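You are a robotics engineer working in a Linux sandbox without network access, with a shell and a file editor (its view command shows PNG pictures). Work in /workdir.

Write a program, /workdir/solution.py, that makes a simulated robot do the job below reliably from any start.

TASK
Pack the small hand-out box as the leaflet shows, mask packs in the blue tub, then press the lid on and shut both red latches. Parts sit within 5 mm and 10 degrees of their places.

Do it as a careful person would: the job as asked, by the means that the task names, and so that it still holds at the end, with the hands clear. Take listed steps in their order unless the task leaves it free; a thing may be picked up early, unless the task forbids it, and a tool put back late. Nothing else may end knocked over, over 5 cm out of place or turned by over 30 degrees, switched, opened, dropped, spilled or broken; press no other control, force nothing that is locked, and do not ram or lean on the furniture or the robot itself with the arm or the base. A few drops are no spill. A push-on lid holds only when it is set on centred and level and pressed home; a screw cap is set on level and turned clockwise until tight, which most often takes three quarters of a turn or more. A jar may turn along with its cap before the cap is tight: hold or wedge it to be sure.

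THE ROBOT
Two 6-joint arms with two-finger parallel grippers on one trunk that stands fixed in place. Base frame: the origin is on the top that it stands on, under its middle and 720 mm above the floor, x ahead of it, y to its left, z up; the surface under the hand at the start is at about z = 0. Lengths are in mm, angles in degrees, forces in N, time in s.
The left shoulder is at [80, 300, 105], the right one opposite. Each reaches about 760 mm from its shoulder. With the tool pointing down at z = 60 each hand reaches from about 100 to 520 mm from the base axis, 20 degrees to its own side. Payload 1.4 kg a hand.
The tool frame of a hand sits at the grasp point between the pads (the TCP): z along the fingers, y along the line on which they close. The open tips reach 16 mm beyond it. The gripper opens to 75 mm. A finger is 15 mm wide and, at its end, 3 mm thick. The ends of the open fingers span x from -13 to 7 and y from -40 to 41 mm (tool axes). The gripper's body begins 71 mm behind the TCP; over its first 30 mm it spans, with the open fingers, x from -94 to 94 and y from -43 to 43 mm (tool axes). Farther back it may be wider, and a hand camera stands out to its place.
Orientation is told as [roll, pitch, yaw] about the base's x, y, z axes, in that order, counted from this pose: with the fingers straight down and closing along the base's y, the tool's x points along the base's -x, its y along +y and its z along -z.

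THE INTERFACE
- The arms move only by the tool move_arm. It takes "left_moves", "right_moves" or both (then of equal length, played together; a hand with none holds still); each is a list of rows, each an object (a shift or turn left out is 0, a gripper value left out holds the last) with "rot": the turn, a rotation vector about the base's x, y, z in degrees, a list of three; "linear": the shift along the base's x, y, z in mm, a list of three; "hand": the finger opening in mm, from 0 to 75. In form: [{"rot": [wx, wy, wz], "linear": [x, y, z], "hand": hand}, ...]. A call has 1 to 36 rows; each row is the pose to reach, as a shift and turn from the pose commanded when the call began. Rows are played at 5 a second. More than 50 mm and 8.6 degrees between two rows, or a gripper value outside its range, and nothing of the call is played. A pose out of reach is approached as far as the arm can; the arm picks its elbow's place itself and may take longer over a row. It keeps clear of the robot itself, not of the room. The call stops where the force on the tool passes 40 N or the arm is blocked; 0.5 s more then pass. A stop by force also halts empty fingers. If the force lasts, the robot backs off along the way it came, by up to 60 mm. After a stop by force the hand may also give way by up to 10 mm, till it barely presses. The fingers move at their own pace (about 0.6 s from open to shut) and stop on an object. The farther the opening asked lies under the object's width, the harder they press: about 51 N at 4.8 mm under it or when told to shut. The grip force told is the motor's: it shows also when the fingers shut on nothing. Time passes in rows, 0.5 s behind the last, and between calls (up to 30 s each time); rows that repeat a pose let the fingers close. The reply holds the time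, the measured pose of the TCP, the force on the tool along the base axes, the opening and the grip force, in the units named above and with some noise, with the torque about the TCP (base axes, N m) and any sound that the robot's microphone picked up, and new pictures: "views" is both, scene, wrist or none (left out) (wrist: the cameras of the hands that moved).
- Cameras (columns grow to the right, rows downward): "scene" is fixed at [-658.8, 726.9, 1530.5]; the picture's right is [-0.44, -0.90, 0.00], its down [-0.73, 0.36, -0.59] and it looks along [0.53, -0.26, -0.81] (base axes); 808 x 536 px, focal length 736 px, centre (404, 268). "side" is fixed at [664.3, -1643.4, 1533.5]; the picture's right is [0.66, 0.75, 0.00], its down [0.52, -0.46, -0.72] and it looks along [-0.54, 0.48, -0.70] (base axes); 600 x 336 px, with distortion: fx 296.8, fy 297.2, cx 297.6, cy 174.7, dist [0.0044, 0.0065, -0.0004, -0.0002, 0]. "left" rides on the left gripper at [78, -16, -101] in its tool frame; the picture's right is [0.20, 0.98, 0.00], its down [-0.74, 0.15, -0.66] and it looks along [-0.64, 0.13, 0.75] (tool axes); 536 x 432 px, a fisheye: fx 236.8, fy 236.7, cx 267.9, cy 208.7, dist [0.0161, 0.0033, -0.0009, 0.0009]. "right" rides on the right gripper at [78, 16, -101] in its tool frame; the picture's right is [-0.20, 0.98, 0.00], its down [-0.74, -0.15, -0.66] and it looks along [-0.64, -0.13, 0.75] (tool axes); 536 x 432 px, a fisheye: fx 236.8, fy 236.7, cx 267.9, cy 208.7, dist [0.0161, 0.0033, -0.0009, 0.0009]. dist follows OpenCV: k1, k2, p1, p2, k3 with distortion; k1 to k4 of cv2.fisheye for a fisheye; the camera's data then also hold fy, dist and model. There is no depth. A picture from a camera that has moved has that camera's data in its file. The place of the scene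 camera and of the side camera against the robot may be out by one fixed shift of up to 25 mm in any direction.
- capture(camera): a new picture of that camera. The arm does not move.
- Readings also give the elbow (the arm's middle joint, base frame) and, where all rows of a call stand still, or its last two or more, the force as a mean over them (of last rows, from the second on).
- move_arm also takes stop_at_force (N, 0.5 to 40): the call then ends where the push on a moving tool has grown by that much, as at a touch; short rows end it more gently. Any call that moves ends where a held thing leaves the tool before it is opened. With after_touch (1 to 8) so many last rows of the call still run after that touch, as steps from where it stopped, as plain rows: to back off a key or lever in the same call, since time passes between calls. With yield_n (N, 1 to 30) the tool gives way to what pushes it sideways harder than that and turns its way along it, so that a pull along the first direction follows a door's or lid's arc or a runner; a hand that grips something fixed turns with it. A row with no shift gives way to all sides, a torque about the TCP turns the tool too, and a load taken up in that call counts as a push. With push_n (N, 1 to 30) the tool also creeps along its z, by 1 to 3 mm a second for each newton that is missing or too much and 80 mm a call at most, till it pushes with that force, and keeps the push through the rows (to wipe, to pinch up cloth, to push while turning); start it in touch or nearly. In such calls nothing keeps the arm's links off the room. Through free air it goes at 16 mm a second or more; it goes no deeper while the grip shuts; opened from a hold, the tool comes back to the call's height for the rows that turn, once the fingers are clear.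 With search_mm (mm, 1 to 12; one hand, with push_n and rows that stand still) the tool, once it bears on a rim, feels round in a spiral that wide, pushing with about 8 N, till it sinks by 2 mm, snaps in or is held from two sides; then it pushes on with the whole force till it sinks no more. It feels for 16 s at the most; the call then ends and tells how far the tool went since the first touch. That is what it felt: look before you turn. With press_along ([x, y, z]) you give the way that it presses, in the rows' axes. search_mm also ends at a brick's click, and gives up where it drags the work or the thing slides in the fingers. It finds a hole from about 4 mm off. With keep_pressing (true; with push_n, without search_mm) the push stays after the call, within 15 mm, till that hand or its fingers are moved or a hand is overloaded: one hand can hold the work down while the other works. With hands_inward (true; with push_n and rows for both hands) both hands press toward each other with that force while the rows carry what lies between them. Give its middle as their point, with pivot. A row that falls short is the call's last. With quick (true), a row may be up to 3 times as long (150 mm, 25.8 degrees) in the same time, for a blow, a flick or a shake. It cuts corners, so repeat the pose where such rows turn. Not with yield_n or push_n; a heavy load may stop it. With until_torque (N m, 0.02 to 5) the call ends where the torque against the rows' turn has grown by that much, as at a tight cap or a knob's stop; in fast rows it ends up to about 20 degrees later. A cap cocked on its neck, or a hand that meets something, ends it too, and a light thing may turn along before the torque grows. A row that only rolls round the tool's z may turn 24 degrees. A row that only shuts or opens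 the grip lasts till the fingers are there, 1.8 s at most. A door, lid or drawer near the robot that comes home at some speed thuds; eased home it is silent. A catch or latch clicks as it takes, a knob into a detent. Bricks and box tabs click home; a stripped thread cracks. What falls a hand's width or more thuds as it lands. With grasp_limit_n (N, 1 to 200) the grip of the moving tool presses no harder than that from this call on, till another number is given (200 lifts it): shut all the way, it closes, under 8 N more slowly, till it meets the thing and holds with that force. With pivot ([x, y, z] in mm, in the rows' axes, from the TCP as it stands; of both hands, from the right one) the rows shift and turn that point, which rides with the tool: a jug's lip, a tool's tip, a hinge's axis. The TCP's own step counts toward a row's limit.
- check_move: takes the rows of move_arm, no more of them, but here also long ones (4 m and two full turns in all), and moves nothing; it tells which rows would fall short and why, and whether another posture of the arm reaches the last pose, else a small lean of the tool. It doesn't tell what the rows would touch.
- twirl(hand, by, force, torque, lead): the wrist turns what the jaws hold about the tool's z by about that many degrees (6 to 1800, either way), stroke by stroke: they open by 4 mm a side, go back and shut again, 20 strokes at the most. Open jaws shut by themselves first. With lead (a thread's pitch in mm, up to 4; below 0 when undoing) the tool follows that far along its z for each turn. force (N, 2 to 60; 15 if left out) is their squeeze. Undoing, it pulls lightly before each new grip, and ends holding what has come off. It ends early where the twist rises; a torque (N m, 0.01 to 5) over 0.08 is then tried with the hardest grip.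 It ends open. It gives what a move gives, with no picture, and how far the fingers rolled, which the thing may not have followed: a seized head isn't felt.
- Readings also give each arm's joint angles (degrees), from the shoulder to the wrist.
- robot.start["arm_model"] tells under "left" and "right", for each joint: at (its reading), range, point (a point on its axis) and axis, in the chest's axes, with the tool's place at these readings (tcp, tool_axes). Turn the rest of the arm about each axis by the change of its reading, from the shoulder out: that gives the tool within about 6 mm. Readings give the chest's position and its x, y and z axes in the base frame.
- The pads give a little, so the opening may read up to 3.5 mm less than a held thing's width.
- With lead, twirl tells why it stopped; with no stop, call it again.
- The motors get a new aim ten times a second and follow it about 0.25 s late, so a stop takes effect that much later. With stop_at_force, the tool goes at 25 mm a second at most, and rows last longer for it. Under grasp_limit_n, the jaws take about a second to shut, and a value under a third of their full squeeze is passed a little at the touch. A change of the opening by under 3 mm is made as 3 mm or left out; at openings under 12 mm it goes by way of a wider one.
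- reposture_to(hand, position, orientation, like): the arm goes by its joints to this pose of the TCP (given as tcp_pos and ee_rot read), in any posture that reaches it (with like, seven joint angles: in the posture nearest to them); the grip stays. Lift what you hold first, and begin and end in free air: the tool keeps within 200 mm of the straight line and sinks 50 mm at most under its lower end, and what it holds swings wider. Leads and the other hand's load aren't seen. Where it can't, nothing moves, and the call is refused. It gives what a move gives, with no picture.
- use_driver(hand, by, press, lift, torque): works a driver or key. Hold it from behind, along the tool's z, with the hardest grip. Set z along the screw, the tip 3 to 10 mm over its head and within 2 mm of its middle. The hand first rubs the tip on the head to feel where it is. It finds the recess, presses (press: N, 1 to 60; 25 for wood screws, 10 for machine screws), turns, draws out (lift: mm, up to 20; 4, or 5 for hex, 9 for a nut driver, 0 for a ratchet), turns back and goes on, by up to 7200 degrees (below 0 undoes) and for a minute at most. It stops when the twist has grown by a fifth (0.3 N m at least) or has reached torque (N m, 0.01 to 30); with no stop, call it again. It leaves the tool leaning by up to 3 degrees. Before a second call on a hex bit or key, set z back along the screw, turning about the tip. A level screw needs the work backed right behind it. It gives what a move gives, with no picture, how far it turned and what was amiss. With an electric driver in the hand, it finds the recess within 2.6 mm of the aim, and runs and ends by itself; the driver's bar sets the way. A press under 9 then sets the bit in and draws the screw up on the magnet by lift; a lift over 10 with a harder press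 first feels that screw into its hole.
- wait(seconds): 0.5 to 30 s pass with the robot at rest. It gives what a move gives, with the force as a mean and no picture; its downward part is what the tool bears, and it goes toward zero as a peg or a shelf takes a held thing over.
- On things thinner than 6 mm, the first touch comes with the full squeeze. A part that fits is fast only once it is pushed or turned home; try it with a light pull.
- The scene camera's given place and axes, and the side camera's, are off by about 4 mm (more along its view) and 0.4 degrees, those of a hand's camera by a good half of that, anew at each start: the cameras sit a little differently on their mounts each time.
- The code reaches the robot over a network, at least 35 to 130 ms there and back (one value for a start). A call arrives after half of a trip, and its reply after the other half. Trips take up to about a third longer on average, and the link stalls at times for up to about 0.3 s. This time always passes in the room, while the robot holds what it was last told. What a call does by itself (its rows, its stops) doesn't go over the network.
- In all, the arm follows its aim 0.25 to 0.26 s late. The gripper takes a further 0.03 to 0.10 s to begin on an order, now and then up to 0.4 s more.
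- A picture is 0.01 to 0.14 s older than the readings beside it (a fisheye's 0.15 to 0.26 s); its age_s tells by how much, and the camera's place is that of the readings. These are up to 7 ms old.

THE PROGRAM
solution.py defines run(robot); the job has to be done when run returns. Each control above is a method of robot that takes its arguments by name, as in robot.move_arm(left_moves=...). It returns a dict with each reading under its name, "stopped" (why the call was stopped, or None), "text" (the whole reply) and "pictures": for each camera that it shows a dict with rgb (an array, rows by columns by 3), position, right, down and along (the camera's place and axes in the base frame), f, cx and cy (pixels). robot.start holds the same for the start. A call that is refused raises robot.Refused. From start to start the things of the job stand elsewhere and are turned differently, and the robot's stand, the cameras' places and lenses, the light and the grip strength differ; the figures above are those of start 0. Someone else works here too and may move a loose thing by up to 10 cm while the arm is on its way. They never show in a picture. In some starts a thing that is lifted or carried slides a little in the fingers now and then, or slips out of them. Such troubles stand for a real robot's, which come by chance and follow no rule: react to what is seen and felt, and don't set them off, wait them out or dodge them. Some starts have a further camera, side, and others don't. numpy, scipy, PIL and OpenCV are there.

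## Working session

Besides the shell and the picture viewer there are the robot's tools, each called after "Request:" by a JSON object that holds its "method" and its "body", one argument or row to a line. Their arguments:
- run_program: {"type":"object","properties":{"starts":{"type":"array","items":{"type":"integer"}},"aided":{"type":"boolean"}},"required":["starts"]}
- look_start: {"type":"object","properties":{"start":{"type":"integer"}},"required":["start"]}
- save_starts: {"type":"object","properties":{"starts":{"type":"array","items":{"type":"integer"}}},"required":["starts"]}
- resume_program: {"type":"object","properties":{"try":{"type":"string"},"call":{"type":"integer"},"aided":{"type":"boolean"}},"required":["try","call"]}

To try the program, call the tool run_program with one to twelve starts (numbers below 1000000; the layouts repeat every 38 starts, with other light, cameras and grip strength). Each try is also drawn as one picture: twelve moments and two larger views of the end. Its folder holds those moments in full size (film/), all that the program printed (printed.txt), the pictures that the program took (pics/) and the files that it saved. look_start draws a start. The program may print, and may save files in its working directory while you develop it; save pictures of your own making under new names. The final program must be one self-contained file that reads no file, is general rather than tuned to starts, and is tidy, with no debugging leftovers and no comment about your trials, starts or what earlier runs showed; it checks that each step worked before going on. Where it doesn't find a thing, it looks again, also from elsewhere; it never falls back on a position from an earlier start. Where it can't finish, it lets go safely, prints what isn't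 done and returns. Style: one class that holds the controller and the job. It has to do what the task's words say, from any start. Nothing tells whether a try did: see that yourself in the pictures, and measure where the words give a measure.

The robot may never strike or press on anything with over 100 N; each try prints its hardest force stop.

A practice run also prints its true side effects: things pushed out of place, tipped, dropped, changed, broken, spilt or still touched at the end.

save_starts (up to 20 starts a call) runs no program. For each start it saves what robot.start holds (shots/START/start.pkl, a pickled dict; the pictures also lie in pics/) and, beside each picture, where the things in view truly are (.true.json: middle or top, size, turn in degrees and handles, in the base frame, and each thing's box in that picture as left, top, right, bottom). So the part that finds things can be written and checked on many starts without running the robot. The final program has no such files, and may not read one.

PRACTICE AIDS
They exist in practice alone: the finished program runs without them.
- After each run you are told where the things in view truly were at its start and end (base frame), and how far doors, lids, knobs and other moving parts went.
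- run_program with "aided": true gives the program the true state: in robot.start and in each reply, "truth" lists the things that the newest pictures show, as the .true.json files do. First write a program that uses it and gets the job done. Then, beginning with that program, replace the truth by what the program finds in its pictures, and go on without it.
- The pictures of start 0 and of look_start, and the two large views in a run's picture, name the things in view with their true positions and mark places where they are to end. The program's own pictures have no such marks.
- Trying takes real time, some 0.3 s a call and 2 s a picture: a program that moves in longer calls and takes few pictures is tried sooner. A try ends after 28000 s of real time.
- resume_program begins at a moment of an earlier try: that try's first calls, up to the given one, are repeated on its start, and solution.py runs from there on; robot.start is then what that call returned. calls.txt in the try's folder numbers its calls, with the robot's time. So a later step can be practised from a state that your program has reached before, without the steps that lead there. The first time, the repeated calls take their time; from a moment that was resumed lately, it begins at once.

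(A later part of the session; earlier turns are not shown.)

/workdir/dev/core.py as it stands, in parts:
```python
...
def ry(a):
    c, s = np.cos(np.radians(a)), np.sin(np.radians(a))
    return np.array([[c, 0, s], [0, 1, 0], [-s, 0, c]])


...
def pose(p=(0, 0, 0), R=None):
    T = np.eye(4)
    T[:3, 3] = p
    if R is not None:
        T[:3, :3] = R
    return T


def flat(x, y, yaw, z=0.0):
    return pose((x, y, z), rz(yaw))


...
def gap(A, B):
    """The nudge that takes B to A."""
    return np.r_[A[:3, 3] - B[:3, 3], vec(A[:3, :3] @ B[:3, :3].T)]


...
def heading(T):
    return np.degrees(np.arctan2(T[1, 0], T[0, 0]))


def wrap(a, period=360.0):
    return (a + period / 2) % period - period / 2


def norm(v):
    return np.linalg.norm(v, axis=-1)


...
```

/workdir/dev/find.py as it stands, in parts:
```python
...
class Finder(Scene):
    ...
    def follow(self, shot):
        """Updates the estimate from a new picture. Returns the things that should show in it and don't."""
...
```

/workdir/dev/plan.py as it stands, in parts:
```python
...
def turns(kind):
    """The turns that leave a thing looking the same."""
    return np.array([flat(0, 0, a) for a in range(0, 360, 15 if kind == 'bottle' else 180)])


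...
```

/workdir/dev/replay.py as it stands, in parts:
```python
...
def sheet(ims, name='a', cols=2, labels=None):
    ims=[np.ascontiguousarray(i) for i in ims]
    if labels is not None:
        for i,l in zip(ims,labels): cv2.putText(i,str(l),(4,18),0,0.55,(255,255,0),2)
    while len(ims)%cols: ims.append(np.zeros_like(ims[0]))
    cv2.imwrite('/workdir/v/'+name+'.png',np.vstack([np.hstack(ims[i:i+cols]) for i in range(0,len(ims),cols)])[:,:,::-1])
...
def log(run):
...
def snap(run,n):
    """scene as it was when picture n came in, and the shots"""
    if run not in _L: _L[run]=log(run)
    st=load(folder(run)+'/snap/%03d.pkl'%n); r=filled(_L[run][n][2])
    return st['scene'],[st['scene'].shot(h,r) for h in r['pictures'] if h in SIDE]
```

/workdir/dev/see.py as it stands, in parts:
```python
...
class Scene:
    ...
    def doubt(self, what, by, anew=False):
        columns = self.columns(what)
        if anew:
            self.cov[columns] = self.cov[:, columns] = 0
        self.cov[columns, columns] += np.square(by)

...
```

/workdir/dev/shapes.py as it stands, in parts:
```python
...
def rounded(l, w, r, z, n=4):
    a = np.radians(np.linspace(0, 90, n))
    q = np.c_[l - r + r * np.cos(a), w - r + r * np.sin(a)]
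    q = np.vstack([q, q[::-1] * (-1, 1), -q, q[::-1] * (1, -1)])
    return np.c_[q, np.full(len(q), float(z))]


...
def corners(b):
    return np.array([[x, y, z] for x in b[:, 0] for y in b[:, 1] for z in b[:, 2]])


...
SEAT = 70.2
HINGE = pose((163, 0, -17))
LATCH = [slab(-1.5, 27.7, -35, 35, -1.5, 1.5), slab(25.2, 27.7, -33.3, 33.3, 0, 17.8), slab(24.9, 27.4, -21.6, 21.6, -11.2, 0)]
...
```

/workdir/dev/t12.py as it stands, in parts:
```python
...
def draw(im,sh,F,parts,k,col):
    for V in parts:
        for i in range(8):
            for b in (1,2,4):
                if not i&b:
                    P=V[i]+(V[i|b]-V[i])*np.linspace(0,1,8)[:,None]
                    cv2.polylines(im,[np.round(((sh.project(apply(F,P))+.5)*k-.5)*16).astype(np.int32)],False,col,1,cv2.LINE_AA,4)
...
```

View /workdir/v/a.png

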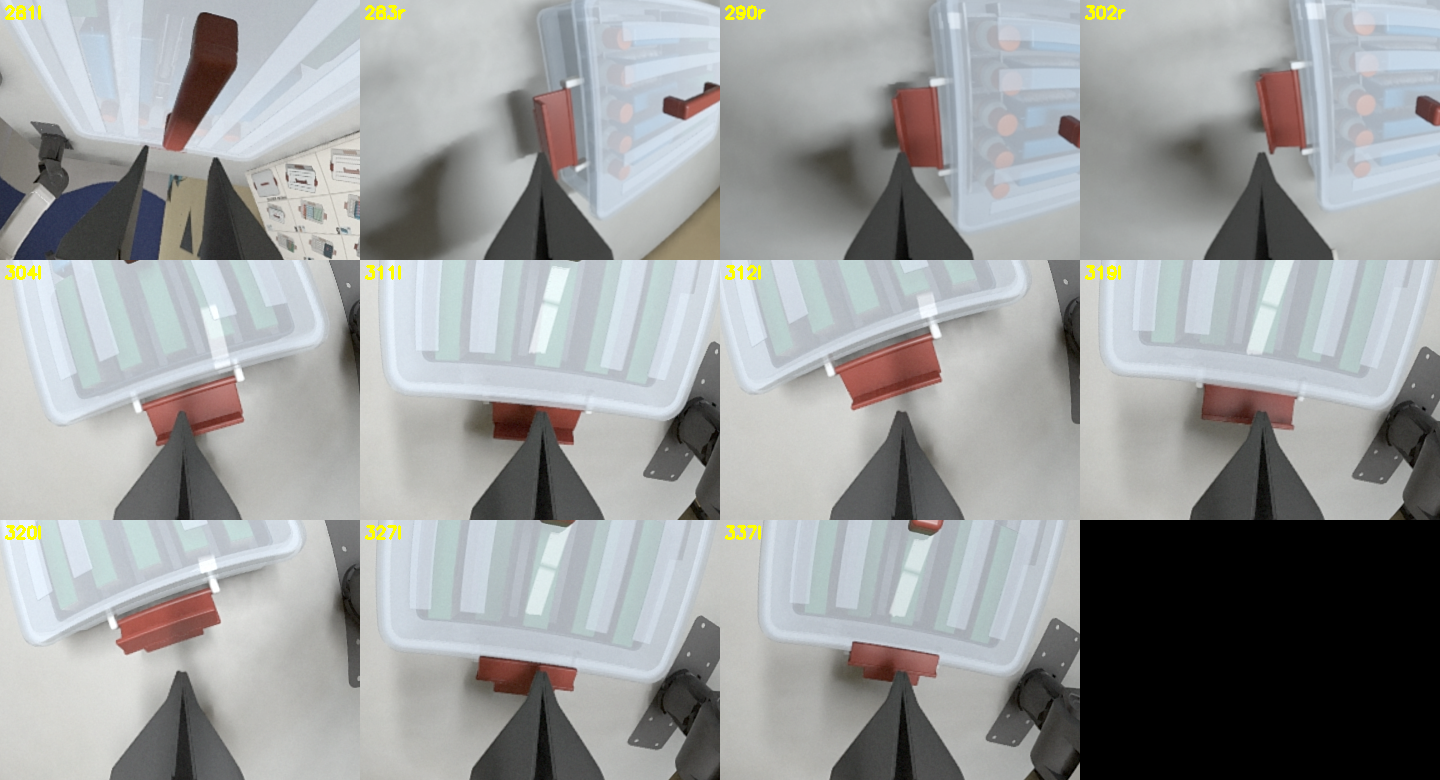

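```bash
cd /workdir/dev; cat t12.py | head -12; cat > t21.py <<'E'
from replay import *
from t12 import draw
run='019_start11'; ims=[]
for n,a in ((283,-12),(290,-12),(304,-12),(312,-12),(327,82),(337,90)):
    sc,(sh,)=snap(run,n); lid=[t for t in sc.things if t.kind=='lid'][0]
    tr=[t for t in log(run)[n][2].get('truth',[]) if 'box' in t['name']][0]
    before=lid.T
    sc.doubt(lid,(2,2,.3,.1,.1,.6)); sc.follow(sh)
    Bt=flat(*tr['centre'][:2],heading(lid.T)+wrap(tr['yaw']-heading(lid.T),180),SEAT)
    print(n,gap(before,Bt),gap(lid.T,Bt))
    H=min([lid.T@t@HINGE for t in turns('lid')],key=lambda H:norm(H[:3,3]-sh.T[:3,3]))
    k=3; im=cv2.resize(sh.rgb,None,fx=k,fy=k,interpolation=cv2.INTER_CUBIC)
    draw(im,sh,H@pose(R=ry(-a)),[corners(b) for b in LATCH],k,(0,255,0))
    draw(im,sh,lid.T,[m[2] for m in lid.marks]+[rounded(154,111,16,0)],k,(255,0,255))
    ims.append(im[20:620,500:1250])
sheet(ims,cols=2)
E
python3 t21.py
```

```text
from replay import *
import tv
def latch_parts(a,H=(158,0,55.5),L=28.5,lip=16,tab=8.5):
    T=pose(H,ry(-a))
    return [apply(T,corners(b)) for b in (slab(0,L,-34,34,-1.5,1.5),slab(L-2.5,L,-31.5,31.5,0,lip),slab(L-2.5,L,-24,24,-tab,0))]
def draw(im,sh,F,parts,k,col):
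    for V in parts:
        for i in range(8):
            for b in (1,2,4):
                if not i&b:
                    P=V[i]+(V[i|b]-V[i])*np.linspace(0,1,8)[:,None]
                    cv2.polylines(im,[np.round(((sh.project(apply(F,P))+.5)*k-.5)*16).astype(np.int32)],False,col,1,cv2.LINE_AA,4)
283 [ 0.53 -3.4   0.83 -0.22  0.19 -0.62] [ 2.79  4.09  0.41  0.12  0.15 -0.58]
290 [  6.79 -24.91   0.41   0.12   0.15  -0.58] [  6.55 -29.66   0.4    0.09   0.26  -0.74]
304 [  6.78 -29.83   0.35   0.12   0.34  -0.7 ] [  5.51 -29.19   0.05   0.1    0.46  -0.48]
312 [ 1.2  -0.04  0.14  0.12  0.43 -0.78] [ 3.22  0.19 -0.04 -0.03  0.41 -0.39]
327 [ 2.8   0.53 -0.17  0.01  0.33 -0.24] [ 1.37  1.72 -0.09 -0.05  0.27 -0.43]
337 [ 1.37  1.72 -0.09 -0.05  0.27 -0.43] [ 1.87  1.52 -0.14 -0.03  0.21 -0.48]
```

View /workdir/v/a.png

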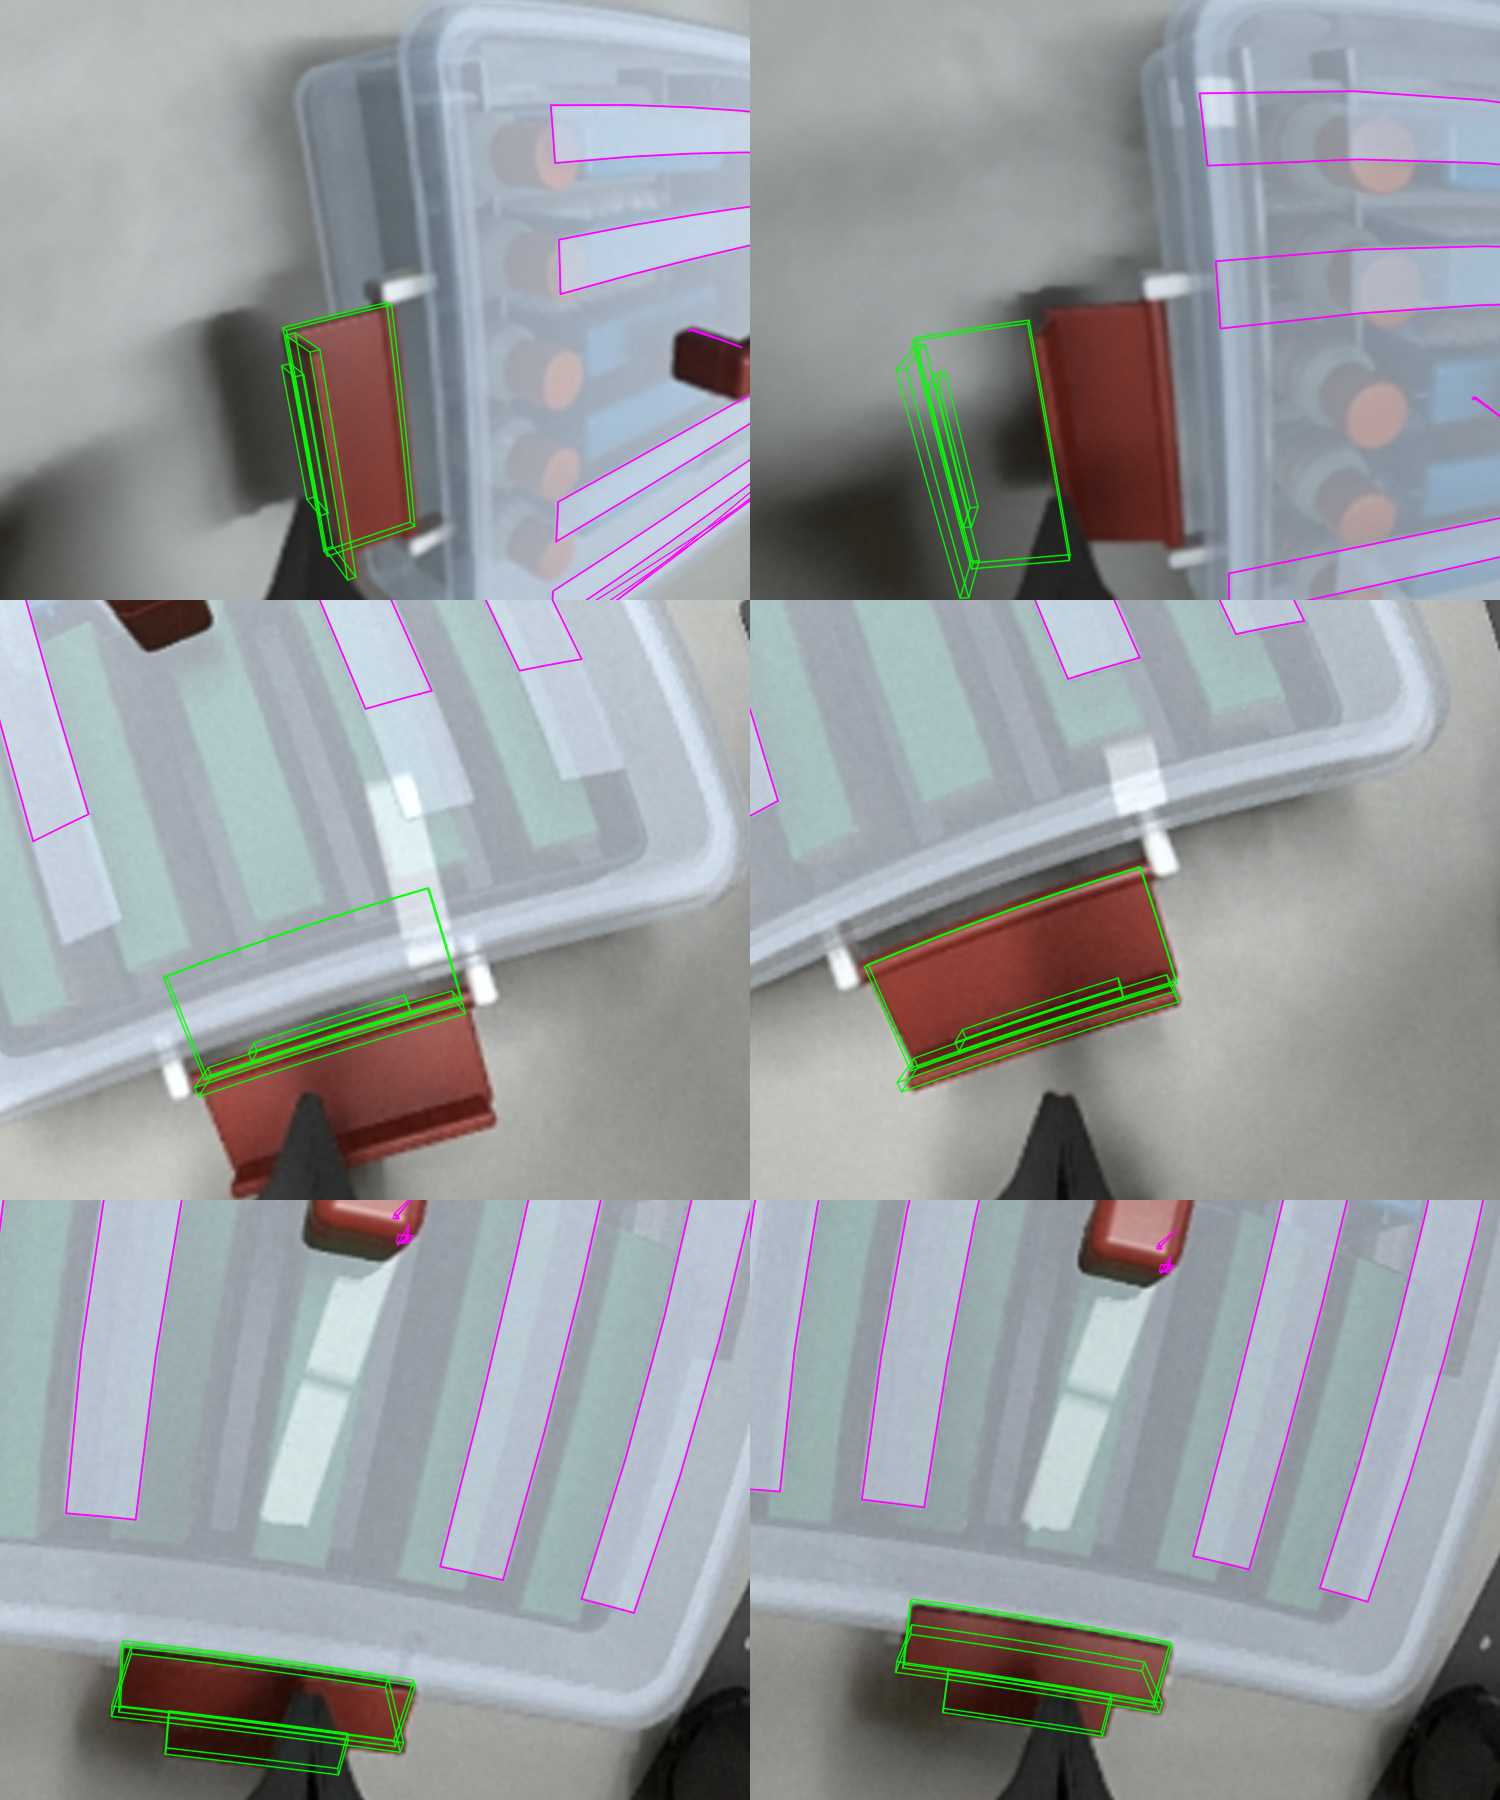

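```bash
cd /workdir/dev; wc -l *.py; cat core.py
```

```text
    20 a.py
    27 ba0.py
   122 ba1.py
    11 build.py
    33 cam.py
   152 core.py
    98 devrun.py
     4 ed.py
    27 err1.py
    29 ex1.py
    64 ex2.py
    40 ex3.py
    53 ex4.py
    59 ex5.py
    29 ex6.py
    57 ex7.py
   194 find.py
    17 fing.py
    48 geo.py
    60 gfit.py
   504 job.py
    62 kin.py
    24 lg.py
     9 lk.py
    10 pk.py
   355 plan.py
    55 replay.py
    14 run1.py
    19 run2.py
    51 run3.py
   420 see.py
   100 shapes.py
    29 t1.py
    27 t10.py
    18 t11.py
    27 t12.py
    47 t13.py
    23 t14.py
    15 t15.py
    24 t16.py
    17 t17.py
    13 t18.py
    14 t19.py
    21 t2.py
    24 t20.py
    16 t21.py
    29 t3.py
    12 t4.py
    18 t5.py
    11 t6.py
    15 t7.py
    24 t8.py
    28 t9.py
    46 tv.py
    69 vis.py
    39 vw.py
  3373 total
import re

import cv2
import numpy as np
from scipy.spatial.transform import Rotation

# ---------------------------------------------------------------- poses (mm, degrees)

DOWN = np.diag([-1.0, 1.0, -1.0])
UP = np.array([0.0, 0.0, 1.0])


def rx(a):
    c, s = np.cos(np.radians(a)), np.sin(np.radians(a))
    return np.array([[1, 0, 0], [0, c, -s], [0, s, c]])


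def ry(a):
    c, s = np.cos(np.radians(a)), np.sin(np.radians(a))
    return np.array([[c, 0, s], [0, 1, 0], [-s, 0, c]])


def rz(a):
    c, s = np.cos(np.radians(a)), np.sin(np.radians(a))
    return np.array([[c, -s, 0], [s, c, 0], [0, 0, 1]])


def rotv(v):
    return cv2.Rodrigues(np.radians(np.asarray(v, float)))[0]


def vec(R):
    return np.degrees(Rotation.from_matrix(R).as_rotvec())


def pose(p=(0, 0, 0), R=None):
    T = np.eye(4)
    T[:3, 3] = p
    if R is not None:
        T[:3, :3] = R
    return T


def flat(x, y, yaw, z=0.0):
    return pose((x, y, z), rz(yaw))


def inv(T):
    return pose(-T[:3, :3].T @ T[:3, 3], T[:3, :3].T)


def apply(T, P):
    return np.asarray(P, float) @ T[:3, :3].T + T[:3, 3]


def nudge(T, d):
    """T shifted by d[:3] and turned about its own origin by d[3:], along the outer axes."""
    return pose(T[:3, 3] + d[:3], rotv(d[3:]) @ T[:3, :3])


def gap(A, B):
    """The nudge that takes B to A."""
    return np.r_[A[:3, 3] - B[:3, 3], vec(A[:3, :3] @ B[:3, :3].T)]


def raised(T, dz):
    return pose(UP * dz) @ T


def heading(T):
    return np.degrees(np.arctan2(T[1, 0], T[0, 0]))


def wrap(a, period=360.0):
    return (a + period / 2) % period - period / 2


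def norm(v):
    return np.linalg.norm(v, axis=-1)


def unit(v):
    return v / (norm(v)[..., None] + 1e-9)


# ---------------------------------------------------------------- the arms

SIDE = {'left': 1.0, 'right': -1.0}
LOW = np.array([-148.0, -88, 22, -88, 2, -118])
HIGH = np.array([173.0, 118, 175, 88, 178, 118])
UPPER, FORE, WRIST, HAND, CRANK = 264.0, (245.0, 60.0), 74.0, 166.3, 44.0


def shoulder(hand):
    return np.array([60.0, 300 * SIDE[hand], 105.0])


def chain(hand, q):
    """Joint points, joint axes and the tool's pose at the joint angles q."""
    s = SIDE[hand]
    R1 = rz(-s * q[0])
    R2, R3, R4 = R1 @ ry(q[1]), R1 @ ry(q[1] + q[2] - 90), R1 @ ry(q[1] + q[2] + q[3] - 180)
    R5 = R4 @ rx(s * (q[4] - 90))
    R = R5 @ rz(s * q[5]) @ DOWN
    p1 = shoulder(hand)
    p2 = p1 + R1[:, 0] * 20
    p3 = p2 + R2[:, 2] * UPPER
    p4 = p3 + R3[:, 0] * FORE[0] + R3[:, 2] * FORE[1]
    p5 = p4 - R4[:, 2] * WRIST
    axes = [-s * UP, R1[:, 1], R1[:, 1], R1[:, 1], s * R4[:, 0], s * R5[:, 2]]
    return np.array([p1, p2, p3, p4, p5, p5]), np.array(axes), pose(p5 + R[:, 2] * HAND + R[:, 0] * CRANK, R)


def fk(hand, q):
    return chain(hand, q)[2]


def ik(hand, T):
    """Joint angles for one or many tool poses, elbow up. Beyond the arm's length the elbow comes out straight."""
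    s, R = SIDE[hand], T[..., :3, :3]
    x, y, z = np.moveaxis(T[..., :3, 3] - R[..., 2] * HAND - R[..., 0] * CRANK - shoulder(hand), -1, 0)
    yaw, M = np.arctan2(y, x), R * np.diag(DOWN)
    ahead = np.cos(yaw) * M[..., 0, 2] + np.sin(yaw) * M[..., 1, 2]
    across = np.cos(yaw)[..., None] * M[..., 1, :] - np.sin(yaw)[..., None] * M[..., 0, :]
    pitch = np.arctan2(ahead, M[..., 2, 2])
    r, z = np.hypot(x, y) - 20 + WRIST * np.sin(pitch), z + WRIST * np.cos(pitch)
    d, f = np.hypot(r, z), np.hypot(*FORE)
    lean = np.arctan2(r, z) - np.arccos(np.clip((UPPER ** 2 + d * d - f * f) / (2 * UPPER * d), -1, 1))
    fore = np.arctan2(FORE[1], FORE[0]) - np.arctan2(z - UPPER * np.cos(lean), r - UPPER * np.sin(lean))
    roll, turn = np.arcsin(np.clip(-across[..., 2], -1, 1)), np.arctan2(across[..., 0], across[..., 1])
    return np.degrees(np.stack([-s * yaw, lean, fore - lean, pitch - fore, s * roll, s * turn], -1)) + (0, 0, 90, 90, 90, 0)


def margin(q):
    """Degrees left to the nearest end of a joint's range."""
    return np.minimum(q - LOW, HIGH - q).min(-1)


def polar(hand, out, r, z, pitch=0.0, turn=0.0):
    """A tool pose told from an arm's foot: bearing and turn count outward, pitch counts inward."""
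    s = SIDE[hand]
    R = rz(s * out)
    return pose(shoulder(hand) * (1, 1, 0) + R[:, 0] * r + UP * z, R @ ry(pitch) @ rz(s * turn) @ DOWN)


def read_pose(reply, hand):
    R = Rotation.from_euler('xyz', reply[hand + '_ee_rot'], degrees=True).as_matrix()
    return pose(reply[hand + '_tcp_pos'], R @ DOWN)


def other(hand):
    return 'left' if hand == 'right' else 'right'
```

```bash
cd /workdir/dev; cat job.py
```

```text
from plan import *

# ---------------------------------------------------------------- the job

ORDER = ('tub', 'mask', 'wipes', 'bottle', 'lid')
# Where each kind belongs: what takes it, and its places there.
PLACES = {'tub': ('box', [flat(-79, 0, 0, 4)]), 'mask': ('tub', [flat(0, y, 0, 3) for y in SLOTS]),
          'wipes': ('box', [flat(33.3, y, 0, 4) for y in SLOTS]), 'bottle': ('box', [flat(103.2, y, 0, 4) for y in SLOTS]),
          'lid': ('box', [flat(0, 0, 0, SEAT)])}
SQUEEZE = {'tub': 25, 'mask': 20, 'wipes': 20, 'bottle': 20, 'lid': 50}
# Where a thing that has caught on an edge is aimed in the next tries.
DODGES = [(0, 0), (0, 0), (2.5, 0), (-2.5, 0), (0, 2.5), (0, -2.5)]
# The joints' stiffness in N m per radian.
STIFFNESS = np.array([200, 300, 300, 10, 12, 7])
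# Poses to look over the table from, as polar() takes them.
VIEWS = [(-15, 330, 300, -28, 100), (-55, 330, 300, -28, 100), (-50, 260, 165, 0, 0), (-45, 330, 300, -28, -100),
         (-10, 330, 300, -28, -100), (0, 230, 260, -25, 0)]
VIEWS = {'left': [(65, 300, 290, -27, 100), (25, 300, 290, -27, 100)] + VIEWS + [(35, 160, 160, -3, 40)],
         'right': [(5, 300, 290, -27, 100)] + VIEWS + [(10, 160, 160, -3, 40)]}
PARK = {'left': (50, 160, 230, -27, 0), 'right': (28, 160, 230, -27, 0)}


class Stuck(Exception):
    """The job can't go on."""


def paced(poses, speed):
    """Rows along the poses that start and end gently."""
    steps = np.array([gap(b, a) for a, b in zip(poses, poses[1:])])
    lengths = np.maximum(norm(steps[:, :3] * (1, 1, 1.7)) / 46, norm(steps[:, 3:]) / 8) / speed + 1e-6
    run, n = np.r_[0, np.cumsum(lengths)], 1
    while True:
        rates = np.minimum(np.minimum(np.arange(1, n + 1) / 3, np.arange(n, 0, -1) / 4), 1)
        if rates.sum() >= run[-1]:
            break
        n += 1
    ends = np.cumsum(rates) * run[-1] / rates.sum()
    return [nudge(poses[k], steps[k] * (s - run[k]) / lengths[k]) for s, k in zip(ends, np.searchsorted(run[1:-1], ends))]


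def stepped(poses):
    """The poses after the first, with more between them where a step is too long for one row."""
    rows = []
    for a, b in zip(poses, poses[1:]):
        d = gap(b, a)
        n = int(max(norm(d[:3]) / 48, norm(d[3:]) / 8.2)) + 1
        rows += [nudge(a, d * k / n) for k in range(1, n + 1)]
    return rows


class Packer:
    """Drives the arms and does the job."""

    def __init__(self, robot):
        self.robot, self.reply = robot, robot.start
        self.scene = Planner(robot.start)
        self.command = {hand: read_pose(robot.start, hand) for hand in SIDE}
        self.slack = {hand: np.zeros(6) for hand in SIDE}
        self.parked, self.heard, self.last_seen = set(), set(), {}
        self.home, self.unlatched = None, list(turns('lid'))

    def note(self, *what):  #D
        self.robot.write('%d %.0f' % (self.robot.calls, self.reply['t']), *[np.round(w, 1) if isinstance(w, (np.ndarray, float)) else w for w in what])  #D

    # ------------------------------------------------------------ moving

    def tool(self, hand):
        """Where a tool really is."""
        return nudge(self.scene.true_pose(hand, ik(hand, read_pose(self.reply, hand))), self.slack[hand])

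    def reading(self, hand, T):
        """What a tool's pose reads when it really is at T."""
        return fk(hand, self.scene.joints_for(hand, nudge(T, -self.slack[hand])))

    def width(self, hand):
        return self.reply[hand + '_width']

    def held(self, hand):
        return next((thing for thing in self.scene.things if thing.holder == hand and thing.grip), None)

    def bulk(self, hand):
        """Points on a hand and on its load."""
        thing, points = self.held(hand), hand_points(self.width(hand))
        return np.vstack([points, thing_points(thing, thing.T)]) if thing else points

    def play(self, hand, poses, width=None, look=False, **stops):
        """Sends an arm through poses, given as it reads them. Tells whether it got through."""
        poses = stepped([self.command[hand]] + list(poses) + [poses[-1]] * (3 if look else 0))
        self.parked.discard(hand)
        while poses:
            rows = np.array([gap(T, self.command[hand]) for T in poses[:36]])
            rows = rows[np.cumsum(norm(rows[:, 3:]) > 170) == 0]
            moves = [dict(linear=row[:3].tolist(), rot=row[3:].tolist()) for row in rows]
            if width is not None:
                moves[0]['hand'] = float(np.clip(width, 0, 75))
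            way, poses = [self.command[hand]] + poses[:len(rows)], poses[len(rows):]
            self.reply = self.robot.move_arm(**{hand + '_moves': moves}, views='wrist' if look and not poses else 'none', **stops)
            self.heard.update(re.findall(r'\w+', ' '.join(re.findall('heard:.*', self.reply['text']))))
            self.command[hand], now = way[-1], read_pose(self.reply, hand)
            if self.reply['stopped'] or 'out of reach' in self.reply['text'] or norm(gap(now, way[-1])[:3]) > 40:
                self.note('stop', (self.reply['stopped'] or [r for k, r in self.reply.items() if 'reach' in k])[:75], gap(now, way[-1]), self.reply[hand + '_ft_force'])  #D
                self.command[hand] = now
                if "row's line" in (self.reply['stopped'] or ''):
                    line = [nudge(a, gap(b, a) * f) for a, b in zip(way, way[1:]) for f in np.linspace(0, 1, 11)]
                    self.command[hand] = min(line, key=lambda T: norm(T[:3, 3] - now[:3, 3]))
                return False
        return True

    def travel(self, hand, goal, width=None, look=False):
        """Goes over the things on the table to a pose."""
        way = self.scene.route(hand, self.tool(hand), self.scene.eased(hand, goal), self.bulk(hand))
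        return self.play(hand, paced([self.command[hand]] + [self.reading(hand, T) for T in way[1:]], 1.0), width, look)

    def lift(self, hand, rise, look=False):
        """Goes straight up, at least until the hand is clear of all on the table."""
        T = self.tool(hand)
        way = self.scene.climb(hand, T, self.bulk(hand), rise)
        self.play(hand, paced([self.command[hand]] + [self.reading(hand, T) for T in way[1:]], 1.0), look=look)

    def glide(self, hand, goal, pace=6.0, width=None, look=False, **stops):
        """Goes straight to a pose near by, making up for how far the arm trails its command."""
        d = gap(self.reading(hand, goal), read_pose(self.reply, hand))
        n = int(max(norm(d[:3]) / pace, norm(d[3:]) / 4)) + 4
        rates = np.minimum(np.minimum(np.arange(1, n + 1), np.arange(n, 0, -1)), 4)
        shares = np.r_[np.cumsum(rates) / rates.sum(), 1]
        return self.play(hand, [nudge(self.command[hand], d * share) for share in shares], width, look, **stops)

    def sink(self, hand, goal):
        """Goes down to a pose near by, for a picture from there."""
        self.play(hand, paced([self.command[hand], self.reading(hand, self.scene.eased(hand, goal))], 0.4), look=True)

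    def line_up(self, hand, goal, height, within):
        """Creeps down from a height until the tool is right over goal(0). Joints that keep moving one way trail least."""
        for rise in height - np.arange(0, 7, 2):
            self.glide(hand, goal(rise), 2)
            off = gap(self.tool(hand), goal(rise))
            self.note('   line', off)  #D
            if norm(off[:2]) < within and norm(off[3:]) < within:
                break

    def force(self, hand):
        return np.array(self.reply.get(hand + '_mean force', self.reply[hand + '_ft_force']))

    def press(self, hand, slant, rest, sound):
        """Presses down ever harder, and sideways by the share slant, until a sound is heard. rest is the force read in free air.
        The command leads by as much as the joints give, so that the fingertips stay where they are."""
        start = self.command[hand]
        q = ik(hand, start)
        points, axes, tool = chain(hand, q)
        levers = np.cross(axes, apply(tool, (0, 0, TIP)) - points) / 1000
        felt = deeper = 0
        for force in (7, 11, 15, 19, 23, 27, 30, 32):
            if sound in self.heard or norm(self.force(hand)) > 33:
                break
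            push = slant * np.clip(felt + 2, 0, force) - UP * force
            d = gap(raised(fk(hand, q + np.degrees(levers @ push / STIFFNESS)), -deeper), self.command[hand])
            if not self.play(hand, [nudge(self.command[hand], d * share) for share in (0.3, 0.7, 1, 1, 1)]):
                return
            felt = (self.force(hand) - rest)[2]
            self.note('   press', force, deeper, self.force(hand) - rest, gap(read_pose(self.reply, hand), start))  #D
            deeper += np.clip((force - felt) / 4, -2, 2)
        self.play(hand, paced([self.command[hand], start], 0.3))

    def fingers(self, hand, width, **limit):
        self.play(hand, [self.command[hand]] * 2, width, **limit)

    def park(self, hand):
        if hand not in self.parked and self.travel(hand, polar(hand, *PARK[hand])):
            self.parked.add(hand)

    # ------------------------------------------------------------ looking

    def shot(self, hand):
        if hand not in self.reply['pictures']:
            self.play(hand, [self.command[hand]], look=True)
        return self.scene.shot(hand, self.reply)

    def look(self, hand):
        """Brings the estimate up to date from a hand's picture. Things that are gone from their places are forgotten."""
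        shot = self.shot(hand)
        lost = self.scene.follow(shot)
        self.slack[hand] = shot.slack
        self.note('look', shot.slack, ' '.join('%s%.2f/%d' % (t.kind[:2] + '*' * bool(t.holder), *s) for t, s in shot.shares.items() if s[1] > 14 and (s[0] < 0.6 or t.holder or s[1] > 100)), 'LOST' * len(lost))  #D
        self.robot.looked(self, shot)  #D
        for thing in lost:
            if not thing.packed and thing.kind != 'box':
                self.last_seen[thing.kind] = self.scene.place(thing, shot)[:3, 3]
                self.scene.remove(thing)
        return lost

    def scan(self, hand, views):
        """Pictures from some of the poses that look over the table."""
        self.park(other(hand))
        shots = []
        for view in views:
            self.travel(hand, polar(hand, *view), 0, look=True)
            shots.append(self.shot(hand))
        return shots

    def survey(self):
        """Finds all the things, and how the arms and cameras differ from their readings."""
        scene = self.scene
        shots = self.scan('left', VIEWS['left']) + self.scan('right', VIEWS['right'])
        if not scene.find_box(shots):
            raise Stuck('the box was not found')
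        for kind in COUNTS:
            scene.find(shots, kind)
        tips = [scene.add('fingers', np.eye(4), np.full(6, 0.3)) for _ in SIDE]
        for thing, hand in zip(tips, SIDE):
            thing.holder = hand
        scene.fit(shots, scene.things, (6, 4, 3, 3))
        for thing in tips:
            scene.remove(thing)
        self.home = self.all('box')[0].T
        self.note('survey', *[(t.kind, t.T[:2, 3].round().tolist(), round(heading(t.T))) for t in scene.things])  #D

    def search(self, kind):
        """Looks for the things of a kind that are missing, first near where one was last seen."""
        def distance(choice):
            T = polar(choice[0], *choice[1])
            ray = T[:3, :3] @ (-0.35, 0, 1)
            return norm((T[:3, 3] - ray * T[2, 3] / ray[2] - self.last_seen.get(kind, 0))[:2]) + 100 * (choice[0] in self.parked)

        known, shots = len(self.all(kind)), []
        for hand, view in sorted([(hand, view) for hand in SIDE for view in VIEWS[hand]], key=distance):
            shots += self.scan(hand, [view])
            self.look(hand)
            self.scene.find(shots[-4:], kind)
            if len(self.all(kind)) > known and len(shots) > 1:
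                return
        raise Stuck(f'a {kind} was not found')

    # ------------------------------------------------------------ carrying

    def all(self, kind):
        return [thing for thing in self.scene.things if thing.kind == kind]

    def loose(self, kind):
        return [thing for thing in self.all(kind) if not thing.packed]

    def container(self, kind):
        return self.all(PLACES[kind][0])[0]

    def vacant(self, kind):
        """The places of a kind that are to be filled next: a row grows from its first thing on."""
        places = [self.container(kind).T @ T for T in PLACES[kind][1]]
        away = [min([norm(t.T[:2, 3] - T[:2, 3]) for t in self.all(kind) if t.packed], default=34) for T in places]
        free = [(a, T) for a, T in zip(away, places) if a > 17]
        return [T for a, T in free if a < min(a for a, _ in free) + 17]

    def misfit(self, thing):
        """How far a thing is from its nearest place: along the container's axes, and in degrees."""
        T = inv(self.container(thing.kind).T) @ thing.T
        place = min(PLACES[thing.kind][1], key=lambda place: norm(place[:3, 3] - T[:3, 3]))
        middle = thing.bounds.mean(0)
        turn = min(norm(gap(T, place @ S)[3:]) for S in turns(thing.kind))
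        return apply(T, middle) - apply(place, middle), np.degrees(np.arccos(min(T[2, 2], 1))) if thing.kind == 'bottle' else turn

    def reach(self, carry):
        """Brings the open hand down round a thing. Tells whether it got there."""
        hand, thing, grip, scene = carry.hand, carry.thing, carry.grip, self.scene
        thing.T = thing.T @ carry.turn
        self.park(other(hand))

        def goal(back):
            return pose(thing.T[:3, :3] @ grip.leaning(carry.lean) @ UP * back) @ thing.T @ grip.leaned(carry.lean)

        opening = grip.opening(carry.lean)
        clear = apply(thing.T, thing.bounds[1])[2] - apply(thing.T, grip.at)[2] + grip.depth + 8
        self.travel(hand, scene.aloft(hand, goal(clear), hand_points(opening)), opening, look=True)
        scene.doubt(thing, (4, 4, 0.1, 0.1, 0.1, 3))
        if thing in self.look(hand):
            return False
        self.sink(hand, goal(clear + 6))
        scene.doubt(thing, (1, 1, 0.1, 0.1, 0.1, 0.5))
        if thing in self.look(hand):
            return False
        self.note('   over', gap(self.tool(hand), goal(clear + 6)))  #D
        self.line_up(hand, goal, clear, 2.2)
        for _ in range(3):
            self.glide(hand, goal(0), 5, stop_at_force=8)
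            off = gap(self.tool(hand), goal(0))
            self.note('   at', off)  #D
            if norm(off[:2]) < 3 and -4.5 < off[2] < 2.5:
                return True
        self.glide(hand, goal(clear), 10)
        return False

    def take(self, carry):
        """Picks a thing up. Tells whether the hand has it."""
        hand, thing, grip = carry.hand, carry.thing, carry.grip
        if not self.reach(carry):
            return False
        self.fingers(hand, 0, grasp_limit_n=SQUEEZE[thing.kind])
        self.note('grip', self.width(hand), self.reply[hand + '_gripper_force'])  #D
        if abs(self.width(hand) - grip.thickness + 1) > 5:
            self.fingers(hand, grip.opening(carry.lean))
            self.scene.doubt(thing, STANDING / 2)
            return False
        self.scene.grasp(thing, hand, self.tool(hand), grip)
        return True

    def holds(self, hand, thing):
        """Whether the fingers still have a thing. If not, it is to be looked for."""
        if self.width(hand) > 0.45 * thing.grip.thickness:
            return True
        self.last_seen[thing.kind] = self.tool(hand)[:3, 3]
        self.scene.remove(thing)
        return False

    def check_load(self, hand, thing):
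        """Looks at a carried thing and what lies below it. Tells whether the hand still has it."""
        if not self.holds(hand, thing):
            return False
        was = thing.T  #D
        shot = self.shot(hand)
        slid = self.scene.slid(shot, thing)
        if not slid:
            self.scene.loosen([thing], (1, 0.2, 1, 0.3, 1.5, 0.3), apply(thing.T, thing.grip.at))
        self.look(hand)
        self.note('   in hand', gap(thing.T, was), self.width(hand), 'SLID' * slid)  #D
        return True

    def put(self, hand, thing, frame, place, entry):
        """Sets a carried thing down at a place on the frame, or on the table if there is none."""
        scene, dodge = self.scene, np.zeros(3)

        def goal(rise):
            return raised(frame.T @ pose(dodge) @ place if frame else place, rise) @ inv(thing.T)

        def off():
            return gap(self.tool(hand) @ thing.T, goal(0) @ thing.T)

        self.travel(hand, scene.aloft(hand, goal(entry), self.bulk(hand)), look=True)
        self.shaken()
        if not self.check_load(hand, thing):
            return
        self.heard.clear()
        for shift in DODGES:
            dodge = np.r_[shift, 0]
            self.sink(hand, goal(entry + 9))
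            if not self.check_load(hand, thing):
                return
            self.note('   over', off())  #D
            self.line_up(hand, goal, entry + 3, 1.2)
            rest = self.force(hand)
            if entry > 20 and self.glide(hand, goal(entry - 18), 4, stop_at_force=6) or off()[2] < entry - 12 or entry <= 20:
                self.note('   in', off())  #D
                self.glide(hand, goal(-4), 4, stop_at_force=6)
            if off()[2] > 2:
                self.note('   short', off())  #D
                self.glide(hand, goal(-4), 3, stop_at_force=7)
            self.note('   down', off())  #D
            if thing.kind == 'lid' and frame and off()[2] < 5.5:
                self.press(hand, np.zeros(3), rest, 'snap')
            if 'snap' in self.heard or off()[2] < (1.5 if thing.kind == 'lid' and frame else 3.5):
                break
            self.play(hand, [self.command[hand]], look=True)  #D
            self.shaken()
        self.let_go(hand, thing)

    def shaken(self):
        """Allows that the box has been nudged, with all that is in it."""
        box = self.all('box')[0]
        self.scene.loosen([box] + [t for t in self.scene.things if t.packed], (1, 1, 0, 0, 0, 0.3), box.T[:3, 3])

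    def let_go(self, hand, thing):
        """Opens the hand a little, lifts it off and looks where the thing has come to rest."""
        self.scene.release(thing, self.tool(hand), (2, 2, 1.5, 2, 1.5, 2))
        self.fingers(hand, thing.grip.thickness + 2 * (10 if thing.kind == 'lid' else RELEASE))
        self.lift(hand, 35, look=True)
        self.shaken()
        if thing not in self.look(hand):
            shift, turn = self.misfit(thing)
            thing.packed = 'snap' in self.heard if thing.kind == 'lid' else np.abs(shift).max() < 5 and turn < 8
            self.note('rests', shift, turn, thing.packed)  #D

    def drag(self, carry, squeeze):
        """Slides a thing over the table."""
        hand, thing = carry.hand, carry.thing
        if not self.reach(carry):
            return
        self.fingers(hand, 0, grasp_limit_n=squeeze)
        hold = inv(thing.T) @ self.tool(hand)
        d = gap(carry.place @ carry.turn, thing.T)
        way = [self.reading(hand, raised(nudge(thing.T, d * f), 1) @ hold) for f in np.linspace(0.1, 1, 10)]
        self.play(hand, paced([self.command[hand]] + way, 0.35))
        self.glide(hand, carry.place @ carry.turn @ hold)
        T = self.tool(hand) @ inv(hold)
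        self.note('dragged', gap(T, carry.place @ carry.turn))  #D
        self.play(hand, paced([self.command[hand], raised(read_pose(self.reply, hand), 2)], 0.3))
        self.fingers(hand, carry.grip.opening(carry.lean) + 4)
        thing.T = flat(*T[:2, 3], heading(T), thing.T[2, 3])
        self.scene.doubt(thing, STANDING / 2, anew=True)
        self.glide(hand, self.tool(hand) @ pose((0, 0, -30)), 10, look=True)
        self.look(hand)

    def advance(self, kind):
        """Makes one trip toward packing the things of a kind."""
        if not self.loose(kind) or self.last_seen:
            wanted = next(iter(self.last_seen), kind)
            self.search(wanted)
            self.last_seen.pop(wanted, None)
            return
        places = self.vacant(kind)
        carry = self.scene.choose(self.loose(kind), places)
        if carry.cost == np.inf:
            raise Stuck(f'a {kind} is out of reach')
        final = any(carry.place is place for place in places)
        frame = self.container(kind) if final else self.all('box')[0] if carry.place[2, 3] > 9 else None
        place = (inv(frame.T) if frame else np.eye(4)) @ carry.place @ carry.end_turn
        self.note('====', kind, carry.hand, carry.cost, 'lean', carry.lean, 'at', carry.grip.at, carry.thing.T[:2, 3], '->', place[:3, 3], 'drag' * carry.drag)  #D
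        if carry.drag:
            self.drag(carry, 10)
        elif self.take(carry):
            self.put(carry.hand, carry.thing, frame, place, ENTRY[kind] if final else 10)

    # ------------------------------------------------------------ the latches

    def sight(self, hand, lid, turn):
        """Looks at a latch. Returns its hinge and its angle."""
        shot = self.shot(hand)
        self.scene.doubt(lid, (2, 2, 0.3, 0.1, 0.1, 0.6))
        self.look(hand)
        hinge, angle = self.scene.sight_latch(shot, lid.T @ turn @ HINGE)
        self.note('latch', angle, hinge[:3, :3].T @ gap(hinge, lid.T @ turn @ HINGE)[:3], shot.tried)  #D
        return hinge, angle

    def swing(self, hand, hinge, R, angle):
        """Lifts a latch from an angle up to its catch with the side of the closed fingers."""
        arc = [hinge @ behind_latch(R, a) for a in np.arange(angle - 6, 93, 5)]
        outward = np.r_[hinge[:3, 0], 0, 0, 0]
        self.glide(hand, raised(nudge(arc[0], 8 * outward), 45), 12)
        self.glide(hand, nudge(arc[0], 8 * outward), 8, stop_at_force=10)
        self.glide(hand, nudge(arc[0], 2 * outward))
        trail = gap(self.command[hand], read_pose(self.reply, hand))
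        self.play(hand, [nudge(self.reading(hand, T), trail) for T in arc])
        self.glide(hand, arc[-1])
        self.note('   swung', hinge[:3, :3].T @ gap(self.tool(hand), arc[-1])[:3], self.force(hand))  #D
        self.glide(hand, nudge(arc[-1], 12 * outward))

    def fasten(self, lid, turn):
        """Shuts one latch: swings it up, then presses on its lip. Tells whether it is home."""
        _, hand, swinging, pressing = self.scene.latching(lid.T @ turn @ HINGE)
        self.note('==== latch', hand, (lid.T @ turn @ HINGE)[:2, 3])  #D
        self.park(other(hand))
        self.heard.clear()
        self.travel(hand, raised(lid.T @ turn @ HINGE @ pose((8, 0, 0)) @ behind_latch(swinging, -12), 70), 0, look=True)
        hinge, angle = self.sight(hand, lid, turn)
        if angle < 72:
            self.swing(hand, hinge, swinging, angle)
        self.travel(hand, raised(hinge @ on_latch(pressing, 82), 20), look=True)
        hinge, angle = self.sight(hand, lid, turn)
        if 'click' not in self.heard and angle > 66:
            def goal(rise):
                return raised(hinge @ on_latch(pressing, min(angle, 84)), rise)

            self.line_up(hand, goal, 12, 1.5)
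            rest = self.force(hand)
            self.glide(hand, goal(-5), 3, stop_at_force=6)
            self.note('   touch', hinge[:3, :3].T @ gap(self.tool(hand), goal(0))[:3])  #D
            self.press(hand, -0.42 * hinge[:3, 0], rest, 'click')
            self.lift(hand, 20, look=True)
            angle = self.sight(hand, lid, turn)[1]
        return angle > (80 if 'click' in self.heard else 89)

    def close(self):
        """Makes one move toward shutting the latches. From now on the lid stands for the whole box."""
        lid = self.all('lid')[0]
        for thing in [thing for thing in self.scene.things if thing is not lid]:
            self.scene.remove(thing)
        carry = self.scene.make_room(lid, self.home) if len(self.unlatched) == 2 else None
        if carry:
            self.note('==== room', carry.hand, gap(carry.place, lid.T))  #D
            self.drag(carry, SQUEEZE['lid'])
            lid.T = lid.T @ inv(carry.turn)
        elif self.fasten(lid, self.unlatched[0]):
            self.unlatched.pop(0)
        else:
            self.unlatched.reverse()

    # ------------------------------------------------------------ the whole job

    def step(self):
        """Does the next thing that the job needs."""
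        if not self.scene.things:
            self.survey()
        elif any(lid.packed for lid in self.all('lid')):
            self.close()
        else:
            self.advance(next(kind for kind in ORDER if sum(thing.packed for thing in self.all(kind)) < COUNTS[kind]))

    def run(self):
        try:
            for _ in range(self.robot.steps):
                self.robot.checkpoint(self)  #D
                if not self.unlatched:
                    break
                self.step()
        except Stuck as why:
            print('Not done:', why)
        self.robot.checkpoint(self)  #D
        for hand in SIDE:
            self.park(hand)
```

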